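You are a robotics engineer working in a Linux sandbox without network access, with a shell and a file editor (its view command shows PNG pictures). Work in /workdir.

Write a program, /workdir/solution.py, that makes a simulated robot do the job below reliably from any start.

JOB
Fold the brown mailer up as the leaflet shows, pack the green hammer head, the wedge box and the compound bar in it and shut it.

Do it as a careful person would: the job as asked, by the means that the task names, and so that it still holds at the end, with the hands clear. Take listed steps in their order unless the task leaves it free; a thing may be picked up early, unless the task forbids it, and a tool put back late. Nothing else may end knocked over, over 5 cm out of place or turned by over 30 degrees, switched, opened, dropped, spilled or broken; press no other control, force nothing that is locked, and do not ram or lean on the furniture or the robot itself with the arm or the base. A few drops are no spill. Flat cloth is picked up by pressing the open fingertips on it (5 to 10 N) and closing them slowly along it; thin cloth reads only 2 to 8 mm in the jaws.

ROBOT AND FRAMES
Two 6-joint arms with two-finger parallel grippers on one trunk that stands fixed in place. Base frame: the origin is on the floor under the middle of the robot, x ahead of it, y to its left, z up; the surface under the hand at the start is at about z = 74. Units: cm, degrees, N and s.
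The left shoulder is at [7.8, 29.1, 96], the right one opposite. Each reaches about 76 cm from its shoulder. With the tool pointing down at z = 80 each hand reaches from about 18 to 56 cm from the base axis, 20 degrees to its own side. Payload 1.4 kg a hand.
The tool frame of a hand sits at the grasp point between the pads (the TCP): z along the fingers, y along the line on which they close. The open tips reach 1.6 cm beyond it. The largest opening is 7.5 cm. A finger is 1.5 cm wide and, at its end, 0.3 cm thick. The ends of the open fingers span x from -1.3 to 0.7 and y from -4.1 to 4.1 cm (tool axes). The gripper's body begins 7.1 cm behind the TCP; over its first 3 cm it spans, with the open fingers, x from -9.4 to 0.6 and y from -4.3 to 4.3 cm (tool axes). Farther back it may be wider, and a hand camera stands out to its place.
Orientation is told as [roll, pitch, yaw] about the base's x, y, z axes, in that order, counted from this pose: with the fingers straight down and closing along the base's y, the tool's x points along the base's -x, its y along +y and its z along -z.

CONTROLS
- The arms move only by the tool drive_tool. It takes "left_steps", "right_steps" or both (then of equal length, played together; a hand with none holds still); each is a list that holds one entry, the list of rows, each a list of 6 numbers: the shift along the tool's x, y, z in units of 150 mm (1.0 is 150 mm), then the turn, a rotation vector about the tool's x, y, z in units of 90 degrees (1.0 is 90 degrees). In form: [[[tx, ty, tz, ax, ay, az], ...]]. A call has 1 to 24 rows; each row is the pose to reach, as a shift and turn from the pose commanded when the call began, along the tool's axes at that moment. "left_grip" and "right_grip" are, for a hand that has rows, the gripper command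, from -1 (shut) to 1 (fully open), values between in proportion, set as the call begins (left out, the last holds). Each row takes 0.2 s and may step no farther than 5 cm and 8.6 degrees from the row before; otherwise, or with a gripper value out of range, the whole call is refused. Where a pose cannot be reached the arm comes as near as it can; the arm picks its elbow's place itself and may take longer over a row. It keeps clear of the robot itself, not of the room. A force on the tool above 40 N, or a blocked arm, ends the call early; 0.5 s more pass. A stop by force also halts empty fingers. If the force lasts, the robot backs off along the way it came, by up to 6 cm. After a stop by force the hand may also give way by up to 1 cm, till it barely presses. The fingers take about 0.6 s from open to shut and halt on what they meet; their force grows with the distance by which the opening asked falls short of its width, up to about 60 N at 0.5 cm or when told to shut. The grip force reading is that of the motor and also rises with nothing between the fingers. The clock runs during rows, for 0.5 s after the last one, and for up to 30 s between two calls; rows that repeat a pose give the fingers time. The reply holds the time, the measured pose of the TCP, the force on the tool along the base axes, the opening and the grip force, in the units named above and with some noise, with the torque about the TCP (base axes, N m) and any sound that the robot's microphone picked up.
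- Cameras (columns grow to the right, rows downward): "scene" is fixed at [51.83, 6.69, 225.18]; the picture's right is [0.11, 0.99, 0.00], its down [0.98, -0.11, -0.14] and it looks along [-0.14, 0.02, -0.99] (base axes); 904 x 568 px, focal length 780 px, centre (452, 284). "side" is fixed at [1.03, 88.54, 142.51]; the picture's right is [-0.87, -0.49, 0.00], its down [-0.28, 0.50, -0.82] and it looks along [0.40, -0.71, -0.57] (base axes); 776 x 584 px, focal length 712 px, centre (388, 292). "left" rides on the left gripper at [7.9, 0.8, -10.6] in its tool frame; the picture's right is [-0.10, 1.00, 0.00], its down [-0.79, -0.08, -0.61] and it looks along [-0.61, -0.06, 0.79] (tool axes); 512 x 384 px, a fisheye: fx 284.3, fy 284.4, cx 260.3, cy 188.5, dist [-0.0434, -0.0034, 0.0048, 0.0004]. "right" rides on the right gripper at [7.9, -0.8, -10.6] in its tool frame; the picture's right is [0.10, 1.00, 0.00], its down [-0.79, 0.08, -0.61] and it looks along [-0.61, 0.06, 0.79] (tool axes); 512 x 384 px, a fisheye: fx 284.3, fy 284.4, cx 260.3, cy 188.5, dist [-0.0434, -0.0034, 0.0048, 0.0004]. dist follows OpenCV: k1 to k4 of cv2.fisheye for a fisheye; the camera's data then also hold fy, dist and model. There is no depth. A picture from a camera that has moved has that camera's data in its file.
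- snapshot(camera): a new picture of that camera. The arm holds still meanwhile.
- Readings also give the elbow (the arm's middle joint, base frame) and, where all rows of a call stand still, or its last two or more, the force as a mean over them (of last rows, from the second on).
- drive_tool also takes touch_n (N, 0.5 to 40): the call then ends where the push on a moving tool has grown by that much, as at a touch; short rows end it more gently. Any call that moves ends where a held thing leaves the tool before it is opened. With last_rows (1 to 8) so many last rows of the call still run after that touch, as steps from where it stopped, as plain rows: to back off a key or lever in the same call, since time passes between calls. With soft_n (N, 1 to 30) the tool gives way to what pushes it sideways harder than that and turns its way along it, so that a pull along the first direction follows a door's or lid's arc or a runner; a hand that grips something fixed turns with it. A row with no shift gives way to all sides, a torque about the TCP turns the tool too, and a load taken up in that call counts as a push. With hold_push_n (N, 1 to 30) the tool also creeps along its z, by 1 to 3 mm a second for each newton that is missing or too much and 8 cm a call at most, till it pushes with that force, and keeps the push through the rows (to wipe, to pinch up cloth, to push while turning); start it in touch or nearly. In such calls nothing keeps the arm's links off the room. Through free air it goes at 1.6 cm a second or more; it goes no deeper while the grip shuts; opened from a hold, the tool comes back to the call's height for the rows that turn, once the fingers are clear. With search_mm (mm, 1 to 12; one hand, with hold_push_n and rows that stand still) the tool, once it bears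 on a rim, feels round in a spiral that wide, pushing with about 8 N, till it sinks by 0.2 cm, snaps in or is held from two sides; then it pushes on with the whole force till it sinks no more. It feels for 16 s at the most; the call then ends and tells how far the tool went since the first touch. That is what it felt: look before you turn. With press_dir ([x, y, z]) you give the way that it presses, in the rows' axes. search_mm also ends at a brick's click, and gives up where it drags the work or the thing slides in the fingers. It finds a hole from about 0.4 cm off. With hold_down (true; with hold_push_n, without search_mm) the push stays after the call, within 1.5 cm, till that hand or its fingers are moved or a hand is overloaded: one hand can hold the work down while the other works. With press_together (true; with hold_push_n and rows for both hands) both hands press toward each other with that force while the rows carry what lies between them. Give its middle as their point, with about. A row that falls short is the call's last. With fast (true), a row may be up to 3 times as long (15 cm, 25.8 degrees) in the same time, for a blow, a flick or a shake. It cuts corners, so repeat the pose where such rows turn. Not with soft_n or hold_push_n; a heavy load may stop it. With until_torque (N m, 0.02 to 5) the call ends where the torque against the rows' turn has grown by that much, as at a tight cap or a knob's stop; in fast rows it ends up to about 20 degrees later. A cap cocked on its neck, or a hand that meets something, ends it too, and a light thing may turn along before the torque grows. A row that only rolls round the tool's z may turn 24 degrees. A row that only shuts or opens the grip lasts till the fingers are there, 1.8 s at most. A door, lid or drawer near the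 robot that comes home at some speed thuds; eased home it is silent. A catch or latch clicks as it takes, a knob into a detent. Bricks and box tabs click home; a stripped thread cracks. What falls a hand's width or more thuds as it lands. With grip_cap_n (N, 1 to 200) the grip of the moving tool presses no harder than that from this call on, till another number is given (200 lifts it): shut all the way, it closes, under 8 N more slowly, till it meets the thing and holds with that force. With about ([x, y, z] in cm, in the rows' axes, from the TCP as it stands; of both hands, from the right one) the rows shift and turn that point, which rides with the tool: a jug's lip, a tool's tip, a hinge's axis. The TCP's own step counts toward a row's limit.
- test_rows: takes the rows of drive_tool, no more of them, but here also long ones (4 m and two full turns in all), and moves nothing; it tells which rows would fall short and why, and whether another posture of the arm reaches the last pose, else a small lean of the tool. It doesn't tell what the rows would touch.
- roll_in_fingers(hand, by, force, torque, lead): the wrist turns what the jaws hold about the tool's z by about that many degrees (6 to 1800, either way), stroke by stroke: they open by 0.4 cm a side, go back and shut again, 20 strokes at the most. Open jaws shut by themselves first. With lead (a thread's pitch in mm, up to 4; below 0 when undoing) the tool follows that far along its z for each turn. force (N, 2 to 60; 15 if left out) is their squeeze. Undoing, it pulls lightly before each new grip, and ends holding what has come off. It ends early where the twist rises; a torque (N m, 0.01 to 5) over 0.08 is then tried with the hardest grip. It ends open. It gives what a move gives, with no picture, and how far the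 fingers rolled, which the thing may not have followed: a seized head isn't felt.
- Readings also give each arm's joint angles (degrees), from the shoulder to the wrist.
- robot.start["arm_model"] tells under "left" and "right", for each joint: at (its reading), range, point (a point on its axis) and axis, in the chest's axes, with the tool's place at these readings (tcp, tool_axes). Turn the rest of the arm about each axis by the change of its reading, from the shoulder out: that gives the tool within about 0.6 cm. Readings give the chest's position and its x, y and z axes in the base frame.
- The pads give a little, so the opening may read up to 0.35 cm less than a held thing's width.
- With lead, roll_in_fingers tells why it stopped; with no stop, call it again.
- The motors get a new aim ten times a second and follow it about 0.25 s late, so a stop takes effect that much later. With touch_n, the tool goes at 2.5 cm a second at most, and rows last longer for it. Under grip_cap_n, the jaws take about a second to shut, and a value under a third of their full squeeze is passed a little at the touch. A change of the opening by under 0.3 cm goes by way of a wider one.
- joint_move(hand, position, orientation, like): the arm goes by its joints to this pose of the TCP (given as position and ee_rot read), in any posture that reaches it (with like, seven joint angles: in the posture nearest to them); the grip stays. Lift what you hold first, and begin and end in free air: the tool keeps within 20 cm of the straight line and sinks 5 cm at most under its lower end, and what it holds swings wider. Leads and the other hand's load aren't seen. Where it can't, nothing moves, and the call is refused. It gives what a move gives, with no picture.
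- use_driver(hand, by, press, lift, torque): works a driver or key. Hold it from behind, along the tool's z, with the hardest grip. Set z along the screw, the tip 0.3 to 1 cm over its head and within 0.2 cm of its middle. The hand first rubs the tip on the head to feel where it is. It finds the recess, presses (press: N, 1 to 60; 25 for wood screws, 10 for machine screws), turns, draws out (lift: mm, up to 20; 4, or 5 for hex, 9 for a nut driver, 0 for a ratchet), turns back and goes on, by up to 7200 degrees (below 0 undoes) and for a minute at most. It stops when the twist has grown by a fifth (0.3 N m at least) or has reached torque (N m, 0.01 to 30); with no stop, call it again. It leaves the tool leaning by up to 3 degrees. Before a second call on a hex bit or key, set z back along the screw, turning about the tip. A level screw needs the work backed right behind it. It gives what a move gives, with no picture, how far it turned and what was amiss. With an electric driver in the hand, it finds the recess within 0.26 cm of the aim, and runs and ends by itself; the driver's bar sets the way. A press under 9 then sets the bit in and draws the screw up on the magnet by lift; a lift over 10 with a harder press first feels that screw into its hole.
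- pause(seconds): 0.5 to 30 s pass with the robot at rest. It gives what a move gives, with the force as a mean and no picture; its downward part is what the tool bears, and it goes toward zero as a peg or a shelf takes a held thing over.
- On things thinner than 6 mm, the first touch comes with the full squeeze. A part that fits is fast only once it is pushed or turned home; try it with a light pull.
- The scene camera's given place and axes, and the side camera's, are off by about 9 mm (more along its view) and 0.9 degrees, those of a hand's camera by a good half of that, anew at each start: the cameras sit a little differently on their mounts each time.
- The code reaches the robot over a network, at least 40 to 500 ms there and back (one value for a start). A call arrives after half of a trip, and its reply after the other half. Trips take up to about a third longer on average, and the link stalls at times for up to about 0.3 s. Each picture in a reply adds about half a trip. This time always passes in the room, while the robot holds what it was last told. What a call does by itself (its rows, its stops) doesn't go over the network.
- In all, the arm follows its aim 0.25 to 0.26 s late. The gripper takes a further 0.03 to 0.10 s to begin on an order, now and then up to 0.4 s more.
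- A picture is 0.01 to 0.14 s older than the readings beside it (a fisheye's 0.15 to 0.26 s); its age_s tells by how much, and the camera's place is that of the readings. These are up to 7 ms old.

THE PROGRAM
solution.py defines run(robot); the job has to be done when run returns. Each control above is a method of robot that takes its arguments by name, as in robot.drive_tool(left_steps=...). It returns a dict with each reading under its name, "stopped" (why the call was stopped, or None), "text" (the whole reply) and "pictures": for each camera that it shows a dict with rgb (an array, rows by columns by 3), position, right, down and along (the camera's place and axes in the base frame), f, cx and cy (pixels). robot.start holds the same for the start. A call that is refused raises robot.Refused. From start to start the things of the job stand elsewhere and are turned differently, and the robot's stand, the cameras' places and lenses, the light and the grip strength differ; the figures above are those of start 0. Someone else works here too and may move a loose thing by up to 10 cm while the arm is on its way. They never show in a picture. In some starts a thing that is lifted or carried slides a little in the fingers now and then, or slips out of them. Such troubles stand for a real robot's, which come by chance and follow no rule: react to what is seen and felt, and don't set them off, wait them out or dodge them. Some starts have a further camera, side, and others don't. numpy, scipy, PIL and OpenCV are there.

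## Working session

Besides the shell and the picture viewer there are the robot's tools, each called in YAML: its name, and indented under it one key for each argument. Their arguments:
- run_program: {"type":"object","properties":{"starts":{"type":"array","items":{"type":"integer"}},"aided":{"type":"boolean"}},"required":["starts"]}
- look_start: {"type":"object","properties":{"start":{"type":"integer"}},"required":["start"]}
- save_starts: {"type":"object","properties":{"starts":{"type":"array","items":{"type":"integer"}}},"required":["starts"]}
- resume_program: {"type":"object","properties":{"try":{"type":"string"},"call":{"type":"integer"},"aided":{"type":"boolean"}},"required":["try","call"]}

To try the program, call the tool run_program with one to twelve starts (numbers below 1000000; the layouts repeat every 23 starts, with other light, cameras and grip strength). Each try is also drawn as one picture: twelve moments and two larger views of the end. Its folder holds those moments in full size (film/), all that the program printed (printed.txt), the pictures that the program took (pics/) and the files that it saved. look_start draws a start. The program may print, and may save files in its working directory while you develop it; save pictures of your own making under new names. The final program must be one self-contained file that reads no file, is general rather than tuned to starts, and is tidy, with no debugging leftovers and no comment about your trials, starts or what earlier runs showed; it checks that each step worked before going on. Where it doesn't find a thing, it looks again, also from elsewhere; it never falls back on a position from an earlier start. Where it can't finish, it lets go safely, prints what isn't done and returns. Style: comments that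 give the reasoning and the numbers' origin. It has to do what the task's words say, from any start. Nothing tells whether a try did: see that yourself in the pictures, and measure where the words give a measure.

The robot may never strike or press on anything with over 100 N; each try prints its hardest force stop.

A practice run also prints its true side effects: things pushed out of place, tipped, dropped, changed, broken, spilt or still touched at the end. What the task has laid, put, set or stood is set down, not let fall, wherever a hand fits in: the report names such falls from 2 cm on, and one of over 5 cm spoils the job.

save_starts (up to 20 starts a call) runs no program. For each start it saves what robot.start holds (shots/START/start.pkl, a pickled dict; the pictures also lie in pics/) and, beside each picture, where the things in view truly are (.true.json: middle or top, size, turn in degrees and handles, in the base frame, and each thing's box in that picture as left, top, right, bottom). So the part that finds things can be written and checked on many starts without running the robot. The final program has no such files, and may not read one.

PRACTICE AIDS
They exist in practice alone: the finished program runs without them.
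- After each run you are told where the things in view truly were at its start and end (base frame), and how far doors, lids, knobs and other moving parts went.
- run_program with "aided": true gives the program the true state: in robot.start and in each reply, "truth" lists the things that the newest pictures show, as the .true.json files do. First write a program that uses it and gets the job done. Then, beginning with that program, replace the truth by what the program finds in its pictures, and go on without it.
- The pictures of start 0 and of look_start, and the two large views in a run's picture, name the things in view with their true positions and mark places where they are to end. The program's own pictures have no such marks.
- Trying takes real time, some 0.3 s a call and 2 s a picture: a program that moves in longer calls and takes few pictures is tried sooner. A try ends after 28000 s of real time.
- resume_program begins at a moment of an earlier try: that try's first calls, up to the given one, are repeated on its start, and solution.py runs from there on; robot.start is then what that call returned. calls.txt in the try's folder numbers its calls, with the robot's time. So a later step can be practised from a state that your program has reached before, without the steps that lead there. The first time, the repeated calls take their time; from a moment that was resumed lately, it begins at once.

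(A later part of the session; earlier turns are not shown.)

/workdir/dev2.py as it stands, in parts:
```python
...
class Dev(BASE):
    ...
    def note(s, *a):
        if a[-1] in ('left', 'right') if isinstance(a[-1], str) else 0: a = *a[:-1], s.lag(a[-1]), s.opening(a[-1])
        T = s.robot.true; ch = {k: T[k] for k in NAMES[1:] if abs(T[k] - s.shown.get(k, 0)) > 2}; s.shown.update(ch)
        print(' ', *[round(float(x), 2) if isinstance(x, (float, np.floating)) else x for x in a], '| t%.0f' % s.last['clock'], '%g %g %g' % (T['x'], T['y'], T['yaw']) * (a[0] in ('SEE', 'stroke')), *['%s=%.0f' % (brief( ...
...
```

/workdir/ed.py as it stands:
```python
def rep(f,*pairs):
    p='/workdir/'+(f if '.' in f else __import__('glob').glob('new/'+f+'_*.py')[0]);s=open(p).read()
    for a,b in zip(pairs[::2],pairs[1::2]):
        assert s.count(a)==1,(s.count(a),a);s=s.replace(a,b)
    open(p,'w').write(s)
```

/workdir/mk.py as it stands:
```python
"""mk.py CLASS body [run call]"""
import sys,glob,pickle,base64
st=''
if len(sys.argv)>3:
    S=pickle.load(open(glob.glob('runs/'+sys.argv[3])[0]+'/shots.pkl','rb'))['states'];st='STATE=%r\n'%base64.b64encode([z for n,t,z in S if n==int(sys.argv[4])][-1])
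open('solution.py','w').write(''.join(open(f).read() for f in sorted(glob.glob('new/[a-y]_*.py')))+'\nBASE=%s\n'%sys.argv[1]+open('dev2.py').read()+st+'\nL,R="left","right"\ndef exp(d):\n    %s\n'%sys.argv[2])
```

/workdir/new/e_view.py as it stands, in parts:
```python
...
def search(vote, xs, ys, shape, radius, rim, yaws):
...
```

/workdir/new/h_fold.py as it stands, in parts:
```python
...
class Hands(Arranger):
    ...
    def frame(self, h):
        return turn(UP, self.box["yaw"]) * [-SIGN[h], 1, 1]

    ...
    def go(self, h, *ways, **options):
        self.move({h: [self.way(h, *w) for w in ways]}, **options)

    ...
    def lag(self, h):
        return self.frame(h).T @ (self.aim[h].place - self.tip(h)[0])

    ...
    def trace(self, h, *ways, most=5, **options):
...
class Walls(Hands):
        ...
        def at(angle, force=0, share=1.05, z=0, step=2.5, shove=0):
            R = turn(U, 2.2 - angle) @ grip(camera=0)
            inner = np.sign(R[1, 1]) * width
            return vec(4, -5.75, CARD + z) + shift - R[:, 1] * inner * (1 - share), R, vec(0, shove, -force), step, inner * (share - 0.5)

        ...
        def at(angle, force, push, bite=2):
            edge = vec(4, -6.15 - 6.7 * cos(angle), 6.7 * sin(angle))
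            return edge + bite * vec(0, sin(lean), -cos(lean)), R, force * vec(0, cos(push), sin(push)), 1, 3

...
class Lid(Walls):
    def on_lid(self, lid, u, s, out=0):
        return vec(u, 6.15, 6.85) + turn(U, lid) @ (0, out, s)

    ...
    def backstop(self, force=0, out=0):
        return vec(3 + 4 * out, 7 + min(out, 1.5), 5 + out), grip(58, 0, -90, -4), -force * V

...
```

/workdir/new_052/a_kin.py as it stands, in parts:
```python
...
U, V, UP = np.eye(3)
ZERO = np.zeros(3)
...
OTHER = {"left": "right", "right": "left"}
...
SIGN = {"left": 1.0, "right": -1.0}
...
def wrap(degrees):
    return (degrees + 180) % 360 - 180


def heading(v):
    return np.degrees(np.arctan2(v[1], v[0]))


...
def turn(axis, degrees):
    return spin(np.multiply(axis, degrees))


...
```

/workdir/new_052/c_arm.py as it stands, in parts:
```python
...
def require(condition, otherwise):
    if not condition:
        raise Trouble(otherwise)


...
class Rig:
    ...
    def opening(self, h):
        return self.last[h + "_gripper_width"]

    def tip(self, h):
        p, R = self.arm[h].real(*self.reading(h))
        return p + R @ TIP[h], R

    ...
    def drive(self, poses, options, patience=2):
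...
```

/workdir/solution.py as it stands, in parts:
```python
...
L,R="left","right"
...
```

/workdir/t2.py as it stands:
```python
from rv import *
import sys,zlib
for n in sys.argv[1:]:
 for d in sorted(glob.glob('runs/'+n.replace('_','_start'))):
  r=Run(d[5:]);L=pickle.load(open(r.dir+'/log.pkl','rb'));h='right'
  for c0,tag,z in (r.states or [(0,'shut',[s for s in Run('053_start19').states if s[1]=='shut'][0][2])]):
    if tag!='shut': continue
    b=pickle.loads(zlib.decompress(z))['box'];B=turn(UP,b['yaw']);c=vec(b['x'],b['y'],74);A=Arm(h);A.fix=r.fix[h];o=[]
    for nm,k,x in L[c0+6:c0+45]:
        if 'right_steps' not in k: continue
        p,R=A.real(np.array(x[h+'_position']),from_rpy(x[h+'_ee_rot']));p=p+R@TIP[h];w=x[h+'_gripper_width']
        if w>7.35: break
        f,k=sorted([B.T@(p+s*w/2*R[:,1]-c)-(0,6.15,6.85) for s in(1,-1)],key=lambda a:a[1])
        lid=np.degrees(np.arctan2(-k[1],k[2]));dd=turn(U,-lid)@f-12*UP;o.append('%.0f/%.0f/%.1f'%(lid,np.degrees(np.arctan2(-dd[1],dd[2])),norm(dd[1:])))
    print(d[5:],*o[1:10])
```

```bash
cd /workdir; cat new/d_card.py new/e_view.py
```

```text
CARD = 0.28
Panel = namedtuple("Panel", "parent hinge axis outline")


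def cut_blank():
    def wide(*corners):
        return [*corners, *[(-u, v) for u, v in corners[::-1]]]

    def tall(*corners):
        return [*[(u, -v) for u, v in corners], *corners[::-1]]

    def add(name, parent, hinge, axis, outline, mirror=(1, 1)):
        outline = (np.array(outline, float) * mirror)[::mirror[0] * mirror[1]]
        panels[name] = Panel(parent, vec(*hinge, 0) * (*mirror, 1), axis * mirror[0], outline)

    panels = {}
    add("floor", None, (0, 0), U, wide((10.32, -6.15), (10.32, 6.15)))
    add("front", "floor", (0, -6.15), -U, wide((0.5, -11.85), (1.1, -12.85), (10, -12.85), (10, -6.15)))
    add("back", "floor", (0, 6.15), U, wide((10, 6.15), (10, 12.88)))
    add("lid", "back", (0, 12.88), U, wide((9.2, 12.88), (9.2, 24.86)))
    add("flap", "lid", (0, 24.86), U, wide((8.75, 24.86), (8.7, 29.2), (8.1, 30.45), (6.8, 31)))
    ear = [(10, 6.5), (15.4, 6.55), (15.75, 6.9), (15.75, 11), (13.4, 12.45), (10, 12.6)]
    for side, s in (("right", 1), ("left", -1)):
        add(side + " front ear", "front", (10, 0), -V, ear, (s, -1))
        add(side + " back ear", "back", (10, 0), -V, ear, (s, 1))
        add(side + " wall", "floor", (10.32, 0), -V, tall((10.32, 6.3), (17.02, 6.3)), (s, 1))
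        add(side + " rim", side + " wall", (17.02, 0), -V, tall((17.02, 5.87), (17.7, 5.87)), (s, 1))
        add(side + " liner", side + " rim", (17.7, 0), -V,
            tall((17.7, 5.87), (24.25, 5.6), (24.25, 4.45), (24.6, 4.3), (24.6, 2.2), (24.25, 2.05)), (s, 1))
        add(side + " wing", "lid", (9.2, 0), -V,
            [(9.2, 13.15), (10.3, 13.4), (11.45, 13.9), (13.17, 15.45), (15, 18.3), (15, 22.2), (9.2, 24.15)], (s, 1))
    return panels


def stake_edges():
    rows = []
    for k, panel in enumerate(PANELS.values()):
        for a, b in zip(panel.outline, np.roll(panel.outline, -1, 0)):
            (du, dv), count = unit(b - a), int(norm(b - a) / 0.7)
            rows += [(k, *(a + (b - a) * (i + 0.5) / count), 0, dv, -du, 0) for i in range(count)]
    rows = np.array(rows)
    return rows[:, 0].astype(int), rows[:, 1:4], rows[:, 4:]


def draw_blank():
    sheet = np.full((700, 700), 255, np.uint8)
    for k, panel in enumerate(PANELS.values()):
        cv2.fillPoly(sheet, [np.int32((panel.outline * 10 + 350) * 16)], k, shift=4)
    return sheet


PANELS = cut_blank()
NAMES = list(PANELS)
EDGE_PANEL, EDGE_POINT, EDGE_OUT = stake_edges()
SHEET = draw_blank()
FLAT = dict.fromkeys(["x", "y", "z", "roll", "pitch", "yaw", *NAMES[1:]], 0.0)


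def panel_at(u, v):
    return SHEET[np.clip(v * 10 + 350.5, 0, 699).astype(int), np.clip(u * 10 + 350.5, 0, 699).astype(int)]


def frames(box):
    R = {"floor": turn(U, box["roll"]) @ turn(V, box["pitch"]) @ turn(UP, box["yaw"])}
    t = {"floor": vec(box["x"], box["y"], box["z"] + TABLE + CARD / 2)}
    for name in NAMES[1:]:
        parent, hinge, axis, _ = PANELS[name]
        R[name] = R[parent] @ turn(axis, box[name])
        t[name] = t[parent] + (R[parent] - R[name]) @ hinge
    return np.array(list(R.values())), np.array(list(t.values()))


def posed(box, panel=EDGE_PANEL, points=EDGE_POINT):
    R, t = frames(box)
    return t[panel] + np.einsum("nij,nj->ni", R[panel], points)


def first_hit(R, t, eye, rays):
    start, way = np.einsum("kji,kj->ki", R, eye - t)[:, None], rays @ R
    far = -start[..., 2] / (way[..., 2] + 1e-9)
    u, v = (start[..., k] + far * way[..., k] for k in (0, 1))
    far[(panel_at(u, v) != np.arange(len(R))[:, None]) | (far < 0)] = np.inf
    return far.argmin(0), far.min(0)


XS, YS = np.arange(-5.0, 95), np.arange(-75.0, 76)
Match = namedtuple("Match", "panel point pixel normal offset quality outer")


class View:
    def __init__(self, name, picture, cast):
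        self.name, self.cast = name, cast
        self.given = np.array(picture["position"]), np.stack([picture[k] for k in ("right", "down", "along")], 1)
        self.place, self.axes = self.given
        self.focus = vec(picture["f"], picture.get("fy", picture["f"]))
        self.middle = vec(picture["cx"], picture["cy"])
        self.angles = np.linspace(0, 1.45, 1500)
        self.radii = np.tan(self.angles)
        if picture.get("model") == "fisheye":
            self.radii = self.angles * np.polyval([*picture["dist"][::-1], 1], self.angles ** 2)
        red, green, blue = np.log(cv2.GaussianBlur(np.float32(picture["rgb"]), (0, 0), 0.7) + 4).transpose(2, 0, 1)
        self.warm = red - blue - np.float32(cast[0])
        self.green = green - (red + blue) / 2 - np.float32(cast[1])
        self.light = (red + green) / 2
        self.card = np.clip(self.warm / 0.4 - 0.35, 0, 1) * (self.green < 0.3) * (self.light > np.log(14))
        self.clear = np.ones_like(self.card)

    def project(self, points):
        d = (points - self.place) @ self.axes
        off = np.hypot(d[..., 0], d[..., 1]) + 1e-9
        radius = np.interp(np.arctan2(off, d[..., 2]), self.angles, self.radii)
        return self.middle + self.focus * d[..., :2] * (radius / off)[..., None]

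    def rays(self, pixels):
        d = (pixels - self.middle) / self.focus
        radius = norm(d, axis=1) + 1e-9
        angle = np.interp(radius, self.radii, self.angles)
        return np.c_[d * (np.sin(angle) / radius)[:, None], np.cos(angle)] @ self.axes.T

    def ground(self, pixels, height):
        rays = self.rays(pixels)
        return self.place + rays * (TABLE + height - self.place[2]) / np.minimum(rays[:, 2:], -0.01)

    def hide(self, balls):
        ahead = (balls[:, :3] - self.place) @ self.axes[:, 2]
        far = norm(balls[:, :3] - self.place, axis=1)
        seen = (far > balls[:, 3] + 2.5) & (ahead > 0.15 * far)
        sizes = self.focus[0] * 1.1 * (balls[seen, 3] + 0.15) / far[seen] + 3
        for centre, size in zip(self.project(balls[seen, :3]), sizes):
            cv2.circle(self.clear, centre.round().astype(int).tolist(), int(size), 0, -1)

    @cached_property
    def vote(self):
        return np.where(self.card > 0.7, 1, -self.clear).astype(np.float32)

    def patches(self, centre):
        step = 0.75 * self.focus[0] / norm(centre - self.place)
        pixels = np.stack(np.meshgrid(*(np.arange(1, size - 1, step) for size in self.card.shape[::-1])), -1)
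        vote = sample(self.vote, pixels)
        pixels = pixels[ndimage.binary_dilation(vote > 0, iterations=5) & (abs(vote) > 0.3)]
        pixels = pixels[norm(np.cross(self.rays(pixels), centre + 5 * UP - self.place), axis=1) < 38]
        return self.place, self.rays(pixels), sample(self.vote, pixels) > 0, sample(self.light, pixels)

    def match(self, box, reach):
        R, t = frames(box)
        points, face = posed(box), R[EDGE_PANEL, :, 2]
        out = np.einsum("nij,nj->ni", R[EDGE_PANEL], EDGE_OUT)
        far = norm(points - self.place, axis=1)[:, None]
        across = np.cross(np.cross(out, face), (points - self.place) / far)
        broadside = norm(across, axis=1)
        across *= (np.sign((across * out).sum(1)) / (broadside + 1e-9))[:, None]
        skin = CARD / 2 * np.sign((across * face).sum(1))[:, None]
        rim, size = points + skin * face, far / self.focus[0]
        hidden = first_hit(R, t, self.place, (points - self.place) / far)[1] < far[:, 0] - 0.25
        behind, depth = first_hit(R, t, self.place, (rim + 2.5 * size * across - self.place) / far)
        outer = np.isinf(depth) & np.isinf(first_hit(R, t, self.place, rim + 5 * size * across - self.place)[1])
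        inner = np.isfinite(depth) & (abs((R[behind, :, 2] * face).sum(1)) < 0.9) & (depth > far[:, 0] - 2)
        pixel = self.project(rim)
        normal = self.project(rim + size * across) - pixel
        normal /= norm(normal, axis=1)[:, None] + 1e-9
        keep = ~hidden & (outer | inner) & (broadside > 0.3) & (abs(sample(self.vote, pixel + 3 * normal)) > 0.01)
        pixel, normal, outer = pixel[keep], normal[keep], outer[keep]

        steps = np.arange(-reach - 4, reach + 5)
        line = pixel[:, None] + steps[:, None] * normal[:, None]
        card, light, clear = (sample(image, line) for image in (self.card, self.light, self.clear))
        slope = np.where(outer[:, None], card[:, 2:-4] - card[:, 4:-2], abs(light[:, 2:-4] - light[:, 4:-2]) * 4)
        before, peak, after = slope[:, :-2], slope[:, 1:-1], slope[:, 2:]
        right = card[:, 2:-6] * np.where(outer[:, None], (1 - card[:, 7:-1]) * clear[:, 7:-1], card[:, 7:-1])
        quality = right * np.clip(peak / 0.4, 0, 1) ** 2 * (peak >= before) * (peak > after)
        best = np.arange(len(pixel)), (quality * np.exp(-(steps[4:-4] / reach) ** 2)).argmax(1)
        offset = steps[4:-4] + np.clip((after - before) / (4 * peak - 2 * before - 2 * after + 1e-6), -0.5, 0.5)
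        return Match(EDGE_PANEL[keep], (EDGE_POINT + skin * UP)[keep], pixel + offset[best][:, None] * normal,
                     normal, offset[best], quality[best], outer)

    def misfit(self, box, match):
        return ((self.project(posed(box, match.panel, match.point)) - match.pixel) * match.normal).sum(1)


def sample(image, pixels):
    return ndimage.map_coordinates(image, np.moveaxis(pixels, -1, 0)[::-1], order=1)


def grid(xs, ys, height=0):
    return np.stack(np.broadcast_arrays(xs[:, None], ys, TABLE + height), -1)


def search(vote, xs, ys, shape, radius, rim, yaws):
    step = xs[1] - xs[0]
    span, border = np.arange(-int(radius / step), int(radius / step) + 1) * step, 2 * round(rim / step) + 1
    found = []
    for yaw in yaws:
        u, v, _ = np.moveaxis(grid(span, span) @ turn(UP, yaw), -1, 0)
        inside = np.float32(shape(u, v))
        pattern = 2 * inside - cv2.dilate(inside, cv2.getStructuringElement(cv2.MORPH_ELLIPSE, (border, border)))
        score = cv2.filter2D(np.float32(vote), -1, pattern / (pattern * inside).sum(), borderType=cv2.BORDER_CONSTANT)
        i, j = np.unravel_index(score.argmax(), score.shape)
        found.append((score[i, j], xs[i], ys[j], float(yaw)))
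    return max(found)


def search_blank(views, yaws):
    vote = sum(sample(view.vote, view.project(grid(XS, YS))) for view in views) / len(views)
    score, x, y, yaw = search(vote, XS, YS, lambda u, v: panel_at(u, v) < 255, 34, 2, yaws)
    return score, {**FLAT, "x": x, "y": y, "yaw": yaw}


def search_thing(views, thing, xs, ys, free):
    def shape(u, v):
        return np.clip(np.minimum(thing.length / 2 - abs(u), thing.width / 2 - abs(v)) / 0.6 + 0.5, 0, 1)

    def layer(view, height):
        pixels = view.project(grid(xs, ys, height))
        warm, green, light, clear = (sample(image, pixels) for image in (view.warm, view.green, view.light, view.clear))
        bright = light - cv2.GaussianBlur(light * clear, (0, 0), 4 / step) / (cv2.GaussianBlur(clear, (0, 0), 4 / step) + 1e-6)
        return ndimage.grey_closing(np.float32(thing.tint(warm, green, bright)), round(1.3 / step)), clear

    votes, seen, step = 0, 0.1, xs[1] - xs[0]
    for view in views:
        vote, clear = np.minimum(layer(view, thing.foot), layer(view, thing.height))
        votes, seen = votes + clear * vote, seen + clear
    vote = votes / seen * sample(free, (grid(xs, ys) - (XS[0], YS[0], 0))[..., 1::-1])
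    return search(cv2.GaussianBlur(vote, (0, 0), 1), xs, ys, shape, 6, 1, range(0, 180, 3))


def blotches(patches, box):
    R, t = frames(box)
    total = 0
    for eye, rays, card, light in patches:
        panel, far = first_hit(R, t, eye, rays)
        both = card & np.isfinite(far)
        panel, light = panel[both], light[both]
        shade = np.bincount(panel, light, len(R)) / (np.bincount(panel, None, len(R)) + 1e-9)
        total += (card != np.isfinite(far)).sum() + 0.7 * np.minimum(((light - shade[panel]) / 0.35) ** 2, 1).sum()
    return total


def fit_panels(patches, box, expected, loose, unsure):
    def cost(trial):
        return blotches(patches, trial) + sum(min(abs(trial[k] - expected[k]) / (2 if k in unsure else 1), 25) for k in loose)

    def vary(key, values):
        nonlocal box, least
        better = False
        for trial in [{**box, key: value} for value in values]:
            if (value := cost(trial)) < least:
                box, least, better = trial, value, True
        return better

    least = cost(box)
    for scale, nudged, swept in ((2, [], []), (0.5, [], unsure), (0.7, loose, unsure), (0.25, loose, [])):
        steps = {**POSE, **dict.fromkeys(nudged, 8)}
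        while any([vary(k, box[k] + vec(-scale, scale) * steps[k]) for k in steps]):
            pass
        for key in swept:
            vary(key, np.arange(0.0, 121, 12))
    return least, box


def fit_edges(views, box, doubt, reaches=(6, 4, 3)):
    keys, scale, expected = list(doubt), np.array(list(doubt.values()), float), box
    for reach in reaches:
        matches = [view.match(box, reach) for view in views]

        def misfit(trial):
            return np.concatenate([view.misfit(trial, match) for view, match in zip(views, matches)])

        error = misfit(box)
        trust = np.concatenate([m.quality * np.where(m.outer, 1, 0.3) for m in matches])
        J = np.stack([(misfit({**box, k: box[k] + 0.01 * doubt[k]}) - error) / 0.01 for k in keys], 1)
        strain = np.array([box[k] - expected[k] for k in keys]) / scale
        change = np.zeros(len(keys))
        for width in reach * vec(0.6, 0.4, 0.3, 0.25, 0.25):
            weight = 0.2 * trust / (1 + ((error + J @ change) / width) ** 2) ** 2
            change = -np.linalg.solve(J.T * weight @ J + np.eye(len(keys)), J.T * weight @ error + strain)
        box = {**box, **{k: box[k] + d for k, d in zip(keys, change * scale)}}
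    return box
```

```bash
cd /workdir; cat new/f_eyes.py new/g_layout.py
```

```text
Sighting = namedtuple("Sighting", "view place axes placing")
LEANS = [(0, 0, -90), (0, 30, -90), (5, 25, -160), (32, 20, -150), (55, 0, -90), (25, -15, -45),
         (55, 0, 0), (30, 30, 0), (25, 5, 40), (0, 0, 0), (40, 10, -10)]
ARM_DOUBT = vec(2, 2, 2, 2, 2, 2, 1, 1, 1, 1, 1)
POSE = dict(x=2, y=2, yaw=4)


class Eyes(Rig):
    pincher = None

    def __init__(self, robot):
        super().__init__(robot)
        pictures = robot.start["pictures"]
        self.fixed = [name for name in pictures if name not in SIGN]
        self.mount = {name: np.zeros(6) for name in pictures}
        self.cast = dict.fromkeys(pictures, vec(-0.12, 0.01))
        self.bracket = {}
        for h in SIGN:
            (p, R), (c, C) = self.reading(h), View(h, pictures[h], self.cast[h]).given
            self.bracket[h] = R.T @ (c - p), R.T @ C
        self.sightings, self.placings = [], []
        self.box, self.unsure, self.fast = dict(FLAT), {}, dict.fromkeys(NAMES[1:], 0.0)

    @property
    def centre(self):
        return vec(self.box["x"], self.box["y"], TABLE)

    def locate(self, view):
        c, C = view.given
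        if view.name in SIGN:
            offset, axes = self.bracket[view.name]
            p, R = self.arm[view.name].real(c - C @ axes.T @ offset, C @ axes.T)
            c, C = p + R @ offset, R @ axes
        view.place, view.axes = c + C @ self.mount[view.name][:3], C @ spin(self.mount[view.name][3:])

    def shoot(self, *cameras):
        views = [View(name, self.robot.snapshot(camera=name)["pictures"][name], self.cast[name]) for name in cameras]
        for view in views:
            self.locate(view)
            view.hide(np.vstack([self.balls(h) for h in SIGN]))
        return views

    def park(self, *hands):
        for h in hands:
            way = Way(vec(34, 30 * SIGN[h], 96), mirrored(h, grip(30, 14)))
            if norm(self.aim[h].place - way.place) > 0.1:
                self.jump(h, way)

    def balance(self, view, box):
        span = np.arange(-30.0, 31)
        spots = grid(span, span, -TABLE)[panel_at(span[:, None], span) < 255]
        pixels = view.project(posed(box, np.zeros(len(spots), int), spots))
        pixels = pixels[sample(view.card * view.clear, pixels) > 0.3]
        if len(pixels) > 300:
            self.cast[view.name] = view.cast + [np.median(sample(view.warm, pixels)) - 0.65, np.median(sample(view.green, pixels)) - 0.055]

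    def sight(self, view):
        box = search_blank([view], self.box["yaw"] + np.arange(-9, 10, 3))[1]
        box = fit_edges([view], box, dict(x=3, y=3, z=2, roll=5, pitch=5, yaw=5), (16, 10, 6, 4, 3, 3) if view.name in SIGN else (6, 4, 3, 3))
        match = view.match(box, 3)
        found = match.point[(match.quality > 0.3) & (abs(match.offset) < 1.2)]
        if len(found) > 85 and np.linalg.eigvalsh(np.cov(found[:, :2].T))[0] > 36:
            R, t = (part[0] for part in frames(box))
            self.sightings.append(Sighting(view, R.T @ (view.place - t), R.T @ view.axes, len(self.placings) - 1))
            self.balance(view, box)

    def adjust(self):
        def misfit(numbers):
            fixes, mounts, placings = np.split(numbers * scale, [22, 22 + 6 * len(self.mount)])
            for h, fix in zip(SIGN, fixes.reshape(2, 11)):
                self.arm[h].fix = fix
            self.mount, self.placings = dict(zip(self.mount, mounts.reshape(-1, 6))), list(placings.reshape(-1, 3))
            errors = [numbers[:-placings.size]]
            for view, place, axes, placing in self.sightings:
                self.locate(view)
                x, y, yaw = self.placings[placing]
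                place, axes = vec(x, y, TABLE + CARD / 2) + turn(UP, yaw) @ place, turn(UP, yaw) @ axes
                lever = 14 * UP if view.name in SIGN else (vec(x, y, TABLE) - place) @ axes
                errors += [(place - view.place + (axes - view.axes) @ lever) / 0.08, cv2.Rodrigues(axes @ view.axes.T)[0].ravel() / RAD / 0.25]
            return np.concatenate(errors)

        scale = np.r_[ARM_DOUBT, ARM_DOUBT, np.repeat([0.5 if name in SIGN else 0.9 for name in self.mount], 6), np.ones(3 * len(self.placings))]
        numbers = np.concatenate([*(arm.fix for arm in self.arm.values()), *self.mount.values(), *self.placings]) / scale
        for _ in range(3):
            error = misfit(numbers)
            J = np.stack([(misfit(numbers + nudge) - error) / 0.01 for nudge in 0.01 * np.eye(len(numbers))], 1)
            weight, priors = np.ones(len(error)), len(error) - 6 * len(self.sightings)
            for _ in range(12):
                change = -np.linalg.solve(J.T * weight @ J + 1e-6 * np.eye(len(numbers)), J.T * weight @ error)
                strays = ((error + J @ change)[priors:].reshape(-1, 6) ** 2).sum(1)
                weight[priors:] = np.repeat(1 / (1 + strays / 12), 6)
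            numbers = numbers + change
        misfit(numbers)
        self.box.update(zip(POSE, self.placings[-1]))
        return strays

    def viewpoint(self, h, R):
        tips = np.array(list(product(range(24, 52, 3), SIGN[h] * np.arange(-9, 36, 3), (84, 89, 94))))
        rays = (posed(self.box)[::8] - tips[:, None]) @ R + TIP[h] - self.bracket[h][0]
        forward, aside = (np.degrees(np.arctan2(-rays[..., k], rays[..., 2])) for k in (0, 1))
        worth = ((forward > 3) & (forward < 36 + abs(aside) / 2) & (abs(aside) < 48)).mean(1) - 0.012 * tips[:, 2] - 0.002 * abs(aside.mean(1))
        other = self.balls(OTHER[h])
        for tip in tips[np.argsort(-worth)[:150]]:
            if leeway(h, tip, R) > 3:
                balls = posture(h, tip, R, self.opening(h))
                if gap(balls, other) > 4 and (balls[:, 0] + balls[:, 3]).max() < 52:
                    return Way(tip, R)

    def find_blank(self):
        self.park(*SIGN)
        views = self.shoot(*self.fixed, *SIGN)
        box = search_blank(views, range(-180, 180, 4))[1]
        self.box = fit_edges(views, box, POSE, (10, 6, 4, 3))
        return views

    def calibrate(self, leans):
        for _ in range(3):
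            known = len(self.sightings)
            views = self.find_blank()
            self.placings.append([self.box[k] for k in POSE])
            for view in views:
                self.sight(view)
            for h in SIGN:
                for lean in leans:
                    if way := self.viewpoint(h, mirrored(h, grip(*lean))):
                        with suppress(Trouble):
                            self.jump(h, way)
                            self.sight(*self.shoot(h))
                self.park(h)
            before, after = (fit_edges(some, self.box, POSE, (10, 6, 3)) for some in (views[:len(self.fixed)], self.shoot(*self.fixed)))
            if max(abs(before[k] - after[k]) for k in POSE) > 0.4:
                del self.sightings[known:]
                continue
            good = [s.view.name for s, stray in zip(self.sightings, self.adjust()) if stray < 40]
            self.note("calibrated", len(self.sightings), *map(good.count, self.mount))
            self.trusted = [name for name in self.mount if name in good]
            if min(map(good.count, SIGN)) >= 5:
                return
        raise Trouble("the hand cameras do not find the flat mailer")

    def expect(self, angles):
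        self.unsure = {**{name: self.box[name] for name in angles}, **self.unsure}
        self.fast = {name: angle for name, angle in self.fast.items() if name not in angles}
        self.box.update(angles)

    def read_box(self, views):
        patches = [view.patches(self.centre) for view in views]
        loose = [name for name in NAMES[1:] if name not in self.fast]
        unsure = [name for name in loose if name in self.unsure or name == "back"]
        starts = [{**self.box, **self.fast}, {**self.box, **self.unsure, **self.fast}][:1 + (len(self.unsure) > 1)]
        box = min((fit_panels(patches, start, self.box, loose, unsure) for start in starts), key=lambda fit: fit[0])[1]
        box = fit_edges(views, box, {"x": 0.6, "y": 0.6, "yaw": 1.5, **{name: 6 if name in unsure else 2 for name in NAMES[1:]}})
        found = np.concatenate([((m.quality > 0.2) & (abs(m.offset) < 2))[m.outer] for m in (view.match(box, 3) for view in views)])
        return found.sum() / (len(found) + 5), box

    def see(self, busy=None):
        idle = [h for h in SIGN if h not in (self.pincher, busy)]
        self.park(*idle)
        views = self.shoot(*(name for name in self.fixed if name in self.trusted), *idle)
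        self.cost, box = self.read_box(views)
        if self.cost < 0.6:
            self.expect({name: self.box[name] for name in NAMES[1:] if not self.fast.get(name)})
            for h in idle:
                self.jump(h, Way(vec(30, 22 * SIGN[h], 100), mirrored(h, grip(22, 22))))
                views += self.shoot(h)
                self.park(h)
            self.note("again", self.cost)
            self.cost, box = self.read_box(views)
        require(self.cost > 0.42, "the mailer does not look as it should")
        self.box, self.unsure = box, {}


def green_paint(warm, green, bright):
    return (green > 0.28) & (warm < 0.7)


def yellow_print(warm, green, bright):
    pieces, count = ndimage.label(warm > 0.22)
    share = np.bincount(pieces[warm > 1.1], minlength=count + 1) / (np.bincount(pieces.ravel()) + 1)
    return np.maximum(warm > 1.1, 0.7 * (share[pieces] > 0.1))


def white_wrapper(warm, green, bright):
    return (abs(warm - 0.28) < 0.2) & (bright > 0.05)


Thing = namedtuple("Thing", "length width height foot slot tint")
THINGS = {"green hammer head": Thing(7.2, 2.2, 2, 0.6, -4.9, green_paint),
          "wedge box": Thing(6, 4, 1.8, 0, -0.3, yellow_print),
          "compound bar": Thing(7.5, 3.2, 1.8, 1.2, 4.7, white_wrapper)}
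Grasp = namedtuple("Grasp", "hand spot twist pitch roll")
SPOTS = [vec(s * u, v, CARD) for s in (1, -1) for u, v in ((21, 0), (14, 0), (12.5, 9.5), (12.5, -9.5), (3, -10), (5, 0), (3, 12), (3, 20), (11, 20), (4, 27))]


def bearing(h, spot):
    return heading(spot - FOOT[h])


def clasp(grasp, up=0, back=0, step=2.5, width=5):
    h, spot, twist, pitch, roll = grasp
    R = turn(UP, bearing(h, spot) + twist - 90) @ turn(V, roll) @ grip(0, pitch)
    return Way(spot + (up + 0.4 + width / 2 * abs(sin(roll))) * UP - back * R[:, 2], R, step=step)


def poke(h, spot):
    lean = np.clip((norm((spot - FOOT[h])[:2]) - 40) * 1.6, 0, 56)
    return turn(UP, bearing(h, spot) - 90) @ grip(0, lean, -90 + SIGN[h] * np.interp(spot[0], [24, 34], [-45, 0]))


class Arranger(Eyes):
    def survey(self):
        views = [sighting.view for sighting in self.sightings]
        cells, seen, warmth = grid(XS, YS), 0, 0
        for view in views:
            pixels = view.project(cells)
            weight = sample(view.clear, pixels) * ((view.place[2] - TABLE) / norm(cells - view.place, axis=2)) ** 2
            warm = sample(view.warm, pixels)
            around = (weight > 0.05) & (warm < 0.2) & (norm(cells - (48, 0, TABLE), axis=2) < 35)
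            seen, warmth = seen + weight, warmth + weight * (warm - np.median(warm[around]))
        bare = ndimage.binary_opening(warmth < 0.1 * seen - 0.001, np.ones((4, 4)))
        under = (cells - self.centre) @ turn(UP, self.box["yaw"])
        covered = ndimage.binary_dilation(panel_at(under[..., 0], under[..., 1]) < 255, iterations=2)
        patches = ndimage.label(bare | covered)[0]
        bare &= patches == np.bincount(patches[bare]).argmax()
        table = cv2.fillConvexPoly(np.uint8(bare), cv2.convexHull(cv2.findNonZero(np.uint8(bare))), 1) > 0
        self.edge = XS[table[:, abs(YS) < 20].all(1)].min()
        self.brink = cells[ndimage.binary_dilation(table) & ~table]
        taken = ndimage.binary_opening(~bare & ~covered & (seen > 0.05) & (XS[:, None] > self.edge + 12), np.ones((9, 9))) & table
        self.obstacles, self.free = cells[taken], np.float32(table & ~ndimage.binary_dilation(taken, iterations=3))
        self.things = {}
        for name in THINGS:
            self.seek(name, views)

    def clearance(self, points):
        return cdist(points[:, :2], self.obstacles[:, :2]).min(initial=99)

    def seek(self, name, views=()):
        views = list(views)
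        for h, x, y in [(None, 0, 0), *((h, x, y * SIGN[h]) for x, y in ((34, 42), (50, 28), (34, 8)) for h in SIGN)]:
            if h:
                self.jump(h, Way(vec(x, y, 97), mirrored(h, grip(0, x / 2 - 12))))
                views = self.shoot(h)
                self.park(h)
            elif not views:
                self.park(*SIGN)
                views = self.shoot(*self.fixed, *SIGN)
            score, x, y, yaw = search_thing(views, THINGS[name], np.arange(10, 80, 0.4), np.arange(-68, 68, 0.4), self.free)
            self.note("seek", name, h, score, x, y, yaw)
            if score > 0.4:
                self.things[name] = vec(x, y, TABLE), yaw
                return
        raise Trouble(f"the {name} is nowhere to be seen")

    def best_grasp(self, spot, yaw, pitches):
        best, top = None, -np.inf
        for h, end, pitch, roll in product(SIGN, (0, 180), pitches, (0, -6, 6, -12, 12)):
            grasp = Grasp(h, spot, wrap(yaw + end - bearing(h, spot)), pitch, roll)
            room = min(leeway(h, *way[:2]) for way in (clasp(grasp), clasp(grasp, 4), clasp(grasp, back=9)))
            worth = min(room, 4) - abs(roll) / 4 - abs(pitch - 22) / 30 - abs(grasp.twist) / 100 + SIGN[h] * spot[1] / 2
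            if room > 1.2 and worth > top and self.clearance(hand_balls(*clasp(grasp)[:2], 7)) > 2:
                best, top = grasp, worth
        return best

    def holds(self, h, name):
        return -0.6 < self.opening(h) - THINGS[name].width < 0.45

    def rake(self, name):
        spot, yaw = self.things[name]
        h = "left" if spot[1] > 0 else "right"
        pull, along = unit(vec(36, 30 * SIGN[h], TABLE) - spot), turn(UP, yaw) @ U
        top, R = spot + 1.5 * np.sign(along @ pull) * along + THINGS[name].height * UP, poke(h, spot)
        require(leeway(h, top, R) > 0.5 and self.clearance(hand_balls(top, R, 0)) > 1.5, f"no hand reaches the {name}")
        self.park(OTHER[h])
        self.jump(h, Way(top + 4 * UP - 3 * R[:, 2], R))
        self.move({h: []}, width=0, rest=2)
        wrench = np.r_[3 * pull - 6 * UP, ZERO]
        self.move({h: [Way(top + UP, R), Way(top, R, step=0.5), Way(top, R, wrench), Way(top + 11 * pull, R, wrench, 1.2),
                       Way(top + 11 * pull, R), Way(top + 11 * pull + 7 * UP, R)]})
        self.seek(name)

    def pick(self, name, pitches):
        thing, span = THINGS[name], np.arange(-15, 15, 0.25)
        for _ in range(5):
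            spot, yaw = self.things[name]
            grasp = self.best_grasp(spot, yaw, pitches)
            if not grasp:
                self.rake(name)
                continue
            h = grasp.hand
            self.park(OTHER[h])
            self.jump(h, clasp(grasp, back=9))
            self.move({h: []}, width=7.5, rest=1)
            score, x, y, turned = search_thing(self.shoot(h), thing, spot[0] + span, spot[1] + span, self.free)
            self.note("close", name, score, x, y, turned)
            if score < 0.5:
                self.seek(name)
                continue
            self.things[name] = vec(x, y, TABLE), turned
            change = wrap(2 * (turned - yaw)) / 2
            if norm((x, y) - spot[:2]) < 1.5 and abs(change) < 12:
                grasp = grasp._replace(spot=vec(x, y, TABLE), twist=grasp.twist + change)
                self.move({h: [clasp(grasp, 2.8)]}, width=thing.width + 2.6)
                self.move({h: [clasp(grasp, step=0.6)]})
                self.move({h: [clasp(grasp, width=2)]}, width=0, rest=4, grip_cap_n=40)
                self.note("got", self.opening(h))
                require(self.holds(h, name), f"the fingers closed to {self.opening(h)} cm on the {name}")
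                return grasp
        raise Trouble(f"the {name} is not where it was seen")

    def put(self, h, name, way):
        self.move({h: [way._replace(step=0.6)]})
        kept = self.holds(h, name)
        self.move({h: []}, width=THINGS[name].width + 1.2, rest=2, grip_cap_n=200)
        self.move({h: [Way(way.place + 9 * UP, way.axes)]})
        require(kept, f"the {name} left the fingers")

    def aside(self, spot, yaw):
        return abs(spot[1]) > 35 and norm(spot[:2] - (40, -3)) > 36.5 and (grasp := self.best_grasp(spot, yaw, [25])) and not grasp.roll

    def set_aside(self, name):
        def worth(goal):
            spot = goal.spot
            crowd = min(norm(spot - other) for key, (other, _) in self.things.items() if key != name)
            room = vec(cdist([spot], self.brink).min() - 8, crowd - 11, self.clearance(spot[None]) - 9, cdist([spot], card).min() - 7)
            return -np.minimum(room, 0) ** 2 @ (8, 3, 3, 2) - abs(abs(spot[1]) - 46) - abs(spot[0] - 40) / 3 - abs(goal.twist) / 20

        if self.aside(*self.things[name]):
            return
        grasp, card = self.pick(name, (-25, -10, 5, 15, 25, 33, 40)), posed(self.box)
        h = grasp.hand
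        spots = grid(np.arange(28.0, 62, 2), SIGN[h] * np.arange(36, 54, 1.5)).reshape(-1, 3)
        goals = [Grasp(h, spot, twist, grasp.pitch, 0) for spot in spots for twist in (0, -40, 40, -75, 75)]
        for goal in [*sorted(goals, key=worth, reverse=True), grasp]:
            course = [clasp(Grasp(h, *(a + (b - a) * t for a, b in zip(grasp[1:], goal[1:]))), 3.3) for t in np.linspace(0, 1, 7)]
            if min(leeway(h, *way[:2]) for way in [*course, clasp(goal), clasp(goal, 9)]) > 1:
                if self.aside(goal.spot, bearing(h, goal.spot) + goal.twist):
                    break
        self.move({h: course})
        self.things[name] = goal.spot, bearing(h, goal.spot) + goal.twist
        self.put(h, name, clasp(goal))

    def station(self, x, y, yaw, slack=1):
        def worth(pose):
            return min(self.clearance(posed({**self.box, **dict(zip(POSE, pose))})), 3) - 0.3 * (x - pose[0]) - 0.1 * (y - pose[1])

        return max((vec(x - nearer, y - aside, yaw) for nearer in range(slack + 1) for aside in range(9)), key=worth)

    def course(self, first, last, step=10):
        count = int(max(abs(last[2] - first[2]) / step, norm((last - first)[:2]) * 3 / step)) + 2
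        return np.linspace(first, last, count)

    def stroke(self, goal):
        def ways(h, spot, poses):
            places = [vec(x, y, TABLE) + turn(UP, yaw) @ spot for x, y, yaw in poses]
            return [Way(place, poke(h, place), step=1.5) for place in places]

        now = vec(*(self.box[k] for k in POSE))
        for share in vec(1, 0.6, 0.3) / np.ceil(abs(goal[2] - now[2]) / 60 + 1e-6):
            poses = self.course(now, now + share * (goal - now))
            usable = {h: [(spot, [posture(h, *path[k][:2], 0) for k in (0, len(path) // 2, -1)]) for spot in SPOTS
                          for path in [ways(h, spot, poses)]
                          if all(way.place[0] > self.edge + 3 and leeway(h, way.place + off, way.axes) > 1.5 for way in path for off in (1.5 * U, 6 * UP))]
                      for h in SIGN}
            pairs = [(min(4, *map(gap, a, b), self.clearance(np.vstack(a + b)[::5]) - 2), norm(p - q), p, q) for (p, a), (q, b) in product(*usable.values())]
            pairs = [pair for pair in pairs if pair[0] > 2 and pair[1] > 14]
            if pairs:
                break
        else:
            raise Trouble("the hands cannot reach the mailer to slide it")
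        paths = {h: ways(h, spot, poses) for h, spot in zip(SIGN, max(pairs, key=lambda pair: pair[0] + pair[1] / 15)[2:])}
        self.park(*SIGN)
        for h, path in paths.items():
            self.jump(h, Way(path[0].place + 6 * UP, path[0].axes))
        self.move({h: [Way(path[0].place + UP, path[0].axes), path[0]._replace(step=0.4), path[0]._replace(wrench=np.r_[-4 * UP, ZERO])]
                   for h, path in paths.items()}, width=0)
        self.move({h: [way._replace(wrench=np.r_[2.5 * unit(pull) - 5 * UP, ZERO]) for way, pull in zip(path, np.gradient([way.place for way in path], axis=0))]
                   for h, path in paths.items()})
        self.move({h: [path[-1], Way(path[-1].place + 6 * UP, path[-1].axes)] for h, path in paths.items()})
        self.find_blank()
        self.note("stroke", poses[-1])

    def lies_at(self, pose, near=1.6, skew=5):
        return norm(self.centre[:2] - pose[:2]) < near and abs(wrap(self.box["yaw"] - pose[2])) < skew

    def lay_out(self, goal):
        def worth(stops):
            poses = np.vstack([self.course(a, b) for a, b in zip([now, *stops], stops)])
            swept = np.vstack([EDGE_POINT[::6] @ turn(UP, yaw).T + (x, y, TABLE) for x, y, yaw in poses[1:]])
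            room = min(self.clearance(swept), 4) + 0.3 * cdist(swept, [spot for spot, _ in self.things.values()]).min(initial=5)
            return room - 0.4 * len(stops) - (abs(np.diff(poses, axis=0)) @ (0.02, 0.02, 0.01)).sum()

        now, routes = vec(*(self.box[k] for k in POSE)), []
        for by in (goal[2] - now[2]) % 360 - vec(0, 360):
            end = vec(*goal[:2], now[2] + by)
            routes.append([end])
            for x, y in product(max(34, self.edge + 13) + vec(0, 4), (-4, -9)):
                routes += [[vec(x, y, now[2]), end], [vec(x, y, now[2]), vec(x, y, end[2]), end]]
        route = max(routes, key=worth)
        self.note("route", route, worth(route))
        for stop in route:
            for _ in range(8):
                self.box["yaw"] = now[2] = now[2] + wrap(self.box["yaw"] - now[2])
                if self.lies_at(stop):
                    break
                self.stroke(stop)
            else:
                raise Trouble("the mailer does not follow the fingertips")
```

```bash
cd /workdir; grep -h -i "left the\|stopped" runs/05[2-5]*/notes.txt | cut -c1-220 | sort | uniq -c | sort -rn | head; python3 t2.py 055_5 055_6 055_7; awk '/^#655/,/^#683/' runs/055_start5/notes.txt | cut -c1-150
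```

```text
      1 pack the wedge box: stopped in row 8 (right hand): the held thing left the tool; the commanded pose is now the measured one; trying again
      1 clear the green hammer head away: stopped in row 12 (left hand): the held thing left the tool; the commanded pose is now the measured one; trying again
      1 Trouble with the step 'shut the lid': stopped in row 1 (right hand): the held thing left the tool; the commanded pose is now the measured one.
      1 Trouble with the step 'fold the front': stopped in row 4 (right hand): the held thing left the tool; the commanded pose is now the measured one.
      1    >> stopped in row 8 (right hand): the held thing left the tool; the commanded pose is now the measured one
      1    >> stopped in row 5 (right hand): the force on the tool passed its limit at 40 N (the readings are from after the stop); the commanded pose is now the measured one
      1    >> stopped in row 4 (right hand): the held thing left the tool; the commanded pose is now the measured one
      1    >> stopped in row 3 (right hand): the force on the tool passed its limit at 40 N (the readings are from after the stop); the commanded pose is now the measured one
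      1    >> stopped in row 12 (left hand): the held thing left the tool; the commanded pose is now the measured one
      1    >> stopped in row 1 (right hand): the held thing left the tool; the commanded pose is now the measured one
055_start5 14/93/6.9 28/88/4.6 38/86/4.1 44/97/4.1 48/95/4.1 55/96/4.1 59/96/4.2 64/94/4.2 67/95/4.3
055_start5 46/96/5.4 42/110/5.4 42/111/5.4 44/111/5.2 42/112/5.7 43/112/5.5 52/110/5.1 58/106/4.9 63/105/4.8
055_start5 49/92/5.1 39/113/5.6 40/114/5.7 42/113/5.5 41/113/5.8 42/113/5.7 49/113/5.4 56/109/5.2 60/108/5.2
055_start5 47/94/5.3 38/114/5.8 38/115/5.8 40/114/5.6 39/115/6.0 39/114/6.0 47/114/5.6 53/111/5.5 58/111/5.5
055_start5 43/96/5.6 36/115/5.8 37/115/5.8 40/115/5.6 38/115/6.1 39/115/6.0 47/114/5.6 53/112/5.6 57/112/5.6
055_start6 11/96/7.0 24/94/4.9 32/97/4.5 38/105/4.6 41/107/5.2 48/112/4.9 50/113/5.2 54/112/5.5 59/114/5.3
055_start7 11/97/7.1 23/96/4.9 33/98/4.5 39/103/4.6 42/103/5.1 49/110/4.9 49/110/4.9
055_start7 14/101/7.1 18/111/5.6 18/114/5.7 31/114/5.4 31/117/6.1 41/116/5.7 49/111/5.3 56/111/5.3 61/111/5.2
#655 shut
  s1 [0.1 0.9 0.2] 7.21 | t702 
  s1 [0.2 1.4 0.5] 5.42 | t703 
  s2 [-0.   0.8  0.8] 5.45 | t706 
  s3 [-0.1  0.5  0.2] 6.02 | t712 
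  s4 [-0.4  0.9  1.5] 6.01 | t713 
  s5 [-0.3  0.2 -0.3] 7.43 | t715 
  SEE 86 0.97 | t721 38.5 -0.5 -90 fr=90 ba=91 li=50 fl=45
#683 close
```

```bash
cd /workdir; sed -e "s|o.append('%.0f/%.0f/%.1f'%(lid,np.degrees(np.arctan2(-dd\[1\],dd\[2\])),norm(dd\[1:\])))|o.append('%.0f/%.0f/%.1f'%(lid,np.degrees(np.arctan2(-f[1],f[2])),norm(f[1:])))|" t2.py > t3.py; python3 t3.py 053_0 053_19 055_5 055_6 055_7 055_8 055_9 055_11; grep -h "s[1234] " runs/055_start{6,8,9,11}/notes.txt | cut -c1-40 | paste - - - - -
```

```text
053_start0 9/43/12.9 19/44/12.4 27/51/12.0 39/61/11.9 42/66/11.8 50/73/11.4 54/78/11.5 59/84/11.4 65/89/11.5
053_start19 10/43/13.1 23/47/12.5 30/53/12.1 34/59/11.4 37/64/11.1 44/71/11.0 49/76/11.1 54/82/10.9 60/88/11.1
055_start5 14/45/13.6 28/49/13.0 38/56/12.9 44/63/12.2 48/68/12.3 55/74/12.3 59/79/12.3 64/83/12.4 67/87/12.4
055_start5 46/71/12.7 42/69/11.3 42/69/11.2 44/70/11.3 42/70/11.1 43/70/11.2 52/77/11.4 58/82/11.7 63/87/11.7
055_start5 49/72/12.8 39/67/11.1 40/68/11.0 42/69/11.1 41/70/11.1 42/70/11.1 49/76/11.1 56/82/11.4 60/85/11.5
055_start5 47/71/12.8 38/66/11.0 38/67/10.9 40/68/10.9 39/69/11.0 39/69/11.0 47/75/11.0 53/80/11.3 58/85/11.2
055_start5 43/69/12.7 36/65/10.9 37/65/10.9 40/68/10.9 38/68/10.9 39/69/10.9 47/75/11.0 53/80/11.2 57/84/11.2
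055_start6 11/43/13.3 24/47/12.6 32/54/12.3 38/60/11.7 41/66/11.6 48/73/11.2 50/76/11.1 54/82/11.2 59/85/11.0
055_start7 11/43/13.2 23/47/12.5 33/54/12.2 39/61/11.8 42/66/11.9 49/73/11.3 49/73/11.3
055_start7 14/47/12.8 18/45/11.3 18/46/11.0 31/58/11.0 31/61/10.7 41/70/10.8 49/76/11.2 56/82/11.2 61/87/11.3
055_start8 11/44/13.1 25/48/12.5 34/55/12.3 40/61/12.1 44/66/12.0 51/74/11.6 56/78/11.8 61/84/11.8 65/88/11.8
055_start9 10/43/13.1 24/47/12.5 32/53/12.3 39/61/11.8 41/65/11.6 50/74/11.3 53/77/11.4 60/83/11.5 64/87/11.5
055_start11 10/43/13.1 23/46/12.3 30/53/12.0 36/59/11.7 40/65/11.7 48/73/11.3 53/77/11.3 57/82/11.4 62/86/11.4
  s1 [0.1 0.3 0.1] 7.16 | t770 	  s1 [0.2 0.8 0.4] 5.41 | t772 	  s2 [-0.1  0.1  0.5] 5.42 | t775 	  s3 [-0.2 -0.8 -0.2] 5.8 | t784 	  s4 [-0.3  0.2  0.7] 6.07 | t786 
  s1 [-0.   0.4  0.3] 7.22 | t969 	  s1 [0.  0.8 0.7] 5.43 | t971 	  s2 [-0.1  0.5  0.4] 5.37 | t976 	  s3 [-0.3 -0.   0.3] 5.99 | t983 	  s4 [-0.4  0.9  1.6] 6.01 | t985 
  s1 [0.  0.2 0.1] 7.17 | t859 	  s1 [0.1 0.7 0.5] 5.4 | t860 	  s2 [-0.1  0.2  0.5] 5.4 | t864 	  s3 [-0.2 -0.3  0.2] 5.99 | t871 	  s4 [-0.4  0.7  1.6] 5.99 | t873 
  s1 [0.  0.2 0.2] 7.23 | t788 	  s1 [0.  0.5 0.5] 5.4 | t789 	  s2 [-0.1 -0.1  0.2] 5.44 | t793 	  s3 [-0.1 -0.4  0. ] 6.0 | t800 	  s4 [-0.3  0.4  1.3] 6.01 | t802 
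```

```bash
cd /workdir; cp -r new new_055; cat > /tmp/e.py <<'E'
from ed import rep
rep('h','''    def trace(self, h, *ways, most=5, **options):
        extra = ZERO
''','''    def trace(self, h, *ways, most=5, extra=ZERO, **options):
''','''            extra *= min(1, most / norm(extra))
        return norm(self.lag(h))
''','''            extra *= min(1, most / norm(extra))
        return extra
''','''            for force in (8, 14, 21):
                if self.clicks < 2:
                    self.go(h, ((10, -1, 1.4 - force / 50), R, -force * UP), width=0, grip_cap_n=10)
''','''            for force, squeeze in ((8, 10), (14, 10), (20, 15), (26, 20), (32, 25)):
                if self.clicks < 2:
                    self.go(h, ((10, -1, 1.4 - force / 50), R, -force * UP), width=0, grip_cap_n=squeeze)
''','''        self.go(OTHER[h], self.backstop(1))
        behind = self.trace(h, at(30, 107, 5.4), at(38, 108, 5.4), most=3)
        self.note("s2", h)
        require(behind < 1.8, "a wing does not go in")
        self.go(OTHER[h], self.backstop(2.5))
        self.trace(h, at(44, 108, 6), at(51, 108, 6), at(56, 108, 6), at(62, 108, 6), at(66, 108, 6), width=6, most=3)
        self.note("s3", h)
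''','''        squeeze = 0
        for push, width, lids in ((1, 5.4, (30, 38)), (2.5, 6, (44, 48, 52, 56, 62, 66))):
            self.go(OTHER[h], self.backstop(push))
            extra = ZERO
            for lid in lids:
                extra = self.trace(h, at(lid, 108, width), width=width - squeeze, most=3, extra=extra)
                flap = self.flap_in_jaws(h)
                self.note("s2", lid, flap, h)
                require(lid != 38 or norm(self.lag(h)) < 1.8, "a wing does not go in")
                require(lid != 52 or flap > 98, "the flap does not bend far enough")
                if flap < 104:
                    squeeze = min(1.6, squeeze + min(0.7, 0.058 * (110 - flap)))
''','''    def tuck(self, h):
''','''    def flap_in_jaws(self, h):
        (p, R), B = self.tip(h), self.frame(h)
        tips = [B.T @ (p + s * self.opening(h) / 2 * R[:, 1] - self.centre) - self.on_lid(0, 0, 0) for s in (1, -1)]
        front, back = sorted(tips, key=lambda tip: tip[1])
        flap = turn(U, 90 - heading(back[1:])) @ front - 12 * UP
        return wrap(heading(flap[1:]) - 90)

    def tuck(self, h):
''')
rep('c','''        self.order, self.aim, self.clicks = {}, {}, 0
''','''        self.order, self.aim, self.clicks = {}, {}, 0
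''','''                jolt = re.search(r"row (\\d+).*force on the tool", str(trouble))
                if not (jolt and patience):
                    raise
''','''                jolt = re.search(r"row (\\d+) \\((\\w+) hand\\): the (force on the tool|held thing left)", str(trouble))
                if not (jolt and patience) or "held" in jolt[3] and self.jaws[jolt[2]] == 0:
                    raise
''','''        self.drive(poses, {**options,''','''        self.jaws = {**self.jaws, **{h: width for h in poses if width is not None}}
        self.drive(poses, {**options,''','''class Rig:
''','''class Rig:
    jaws = dict.fromkeys(SIGN, 7.5)

''')
E
python3 /tmp/e.py 2>&1 || PYTHONPATH=. python3 /tmp/e.py; python3 mk.py Folder "peek(d);d.shut();d.see()" 055_start5 655
```

```text
(no output)
```

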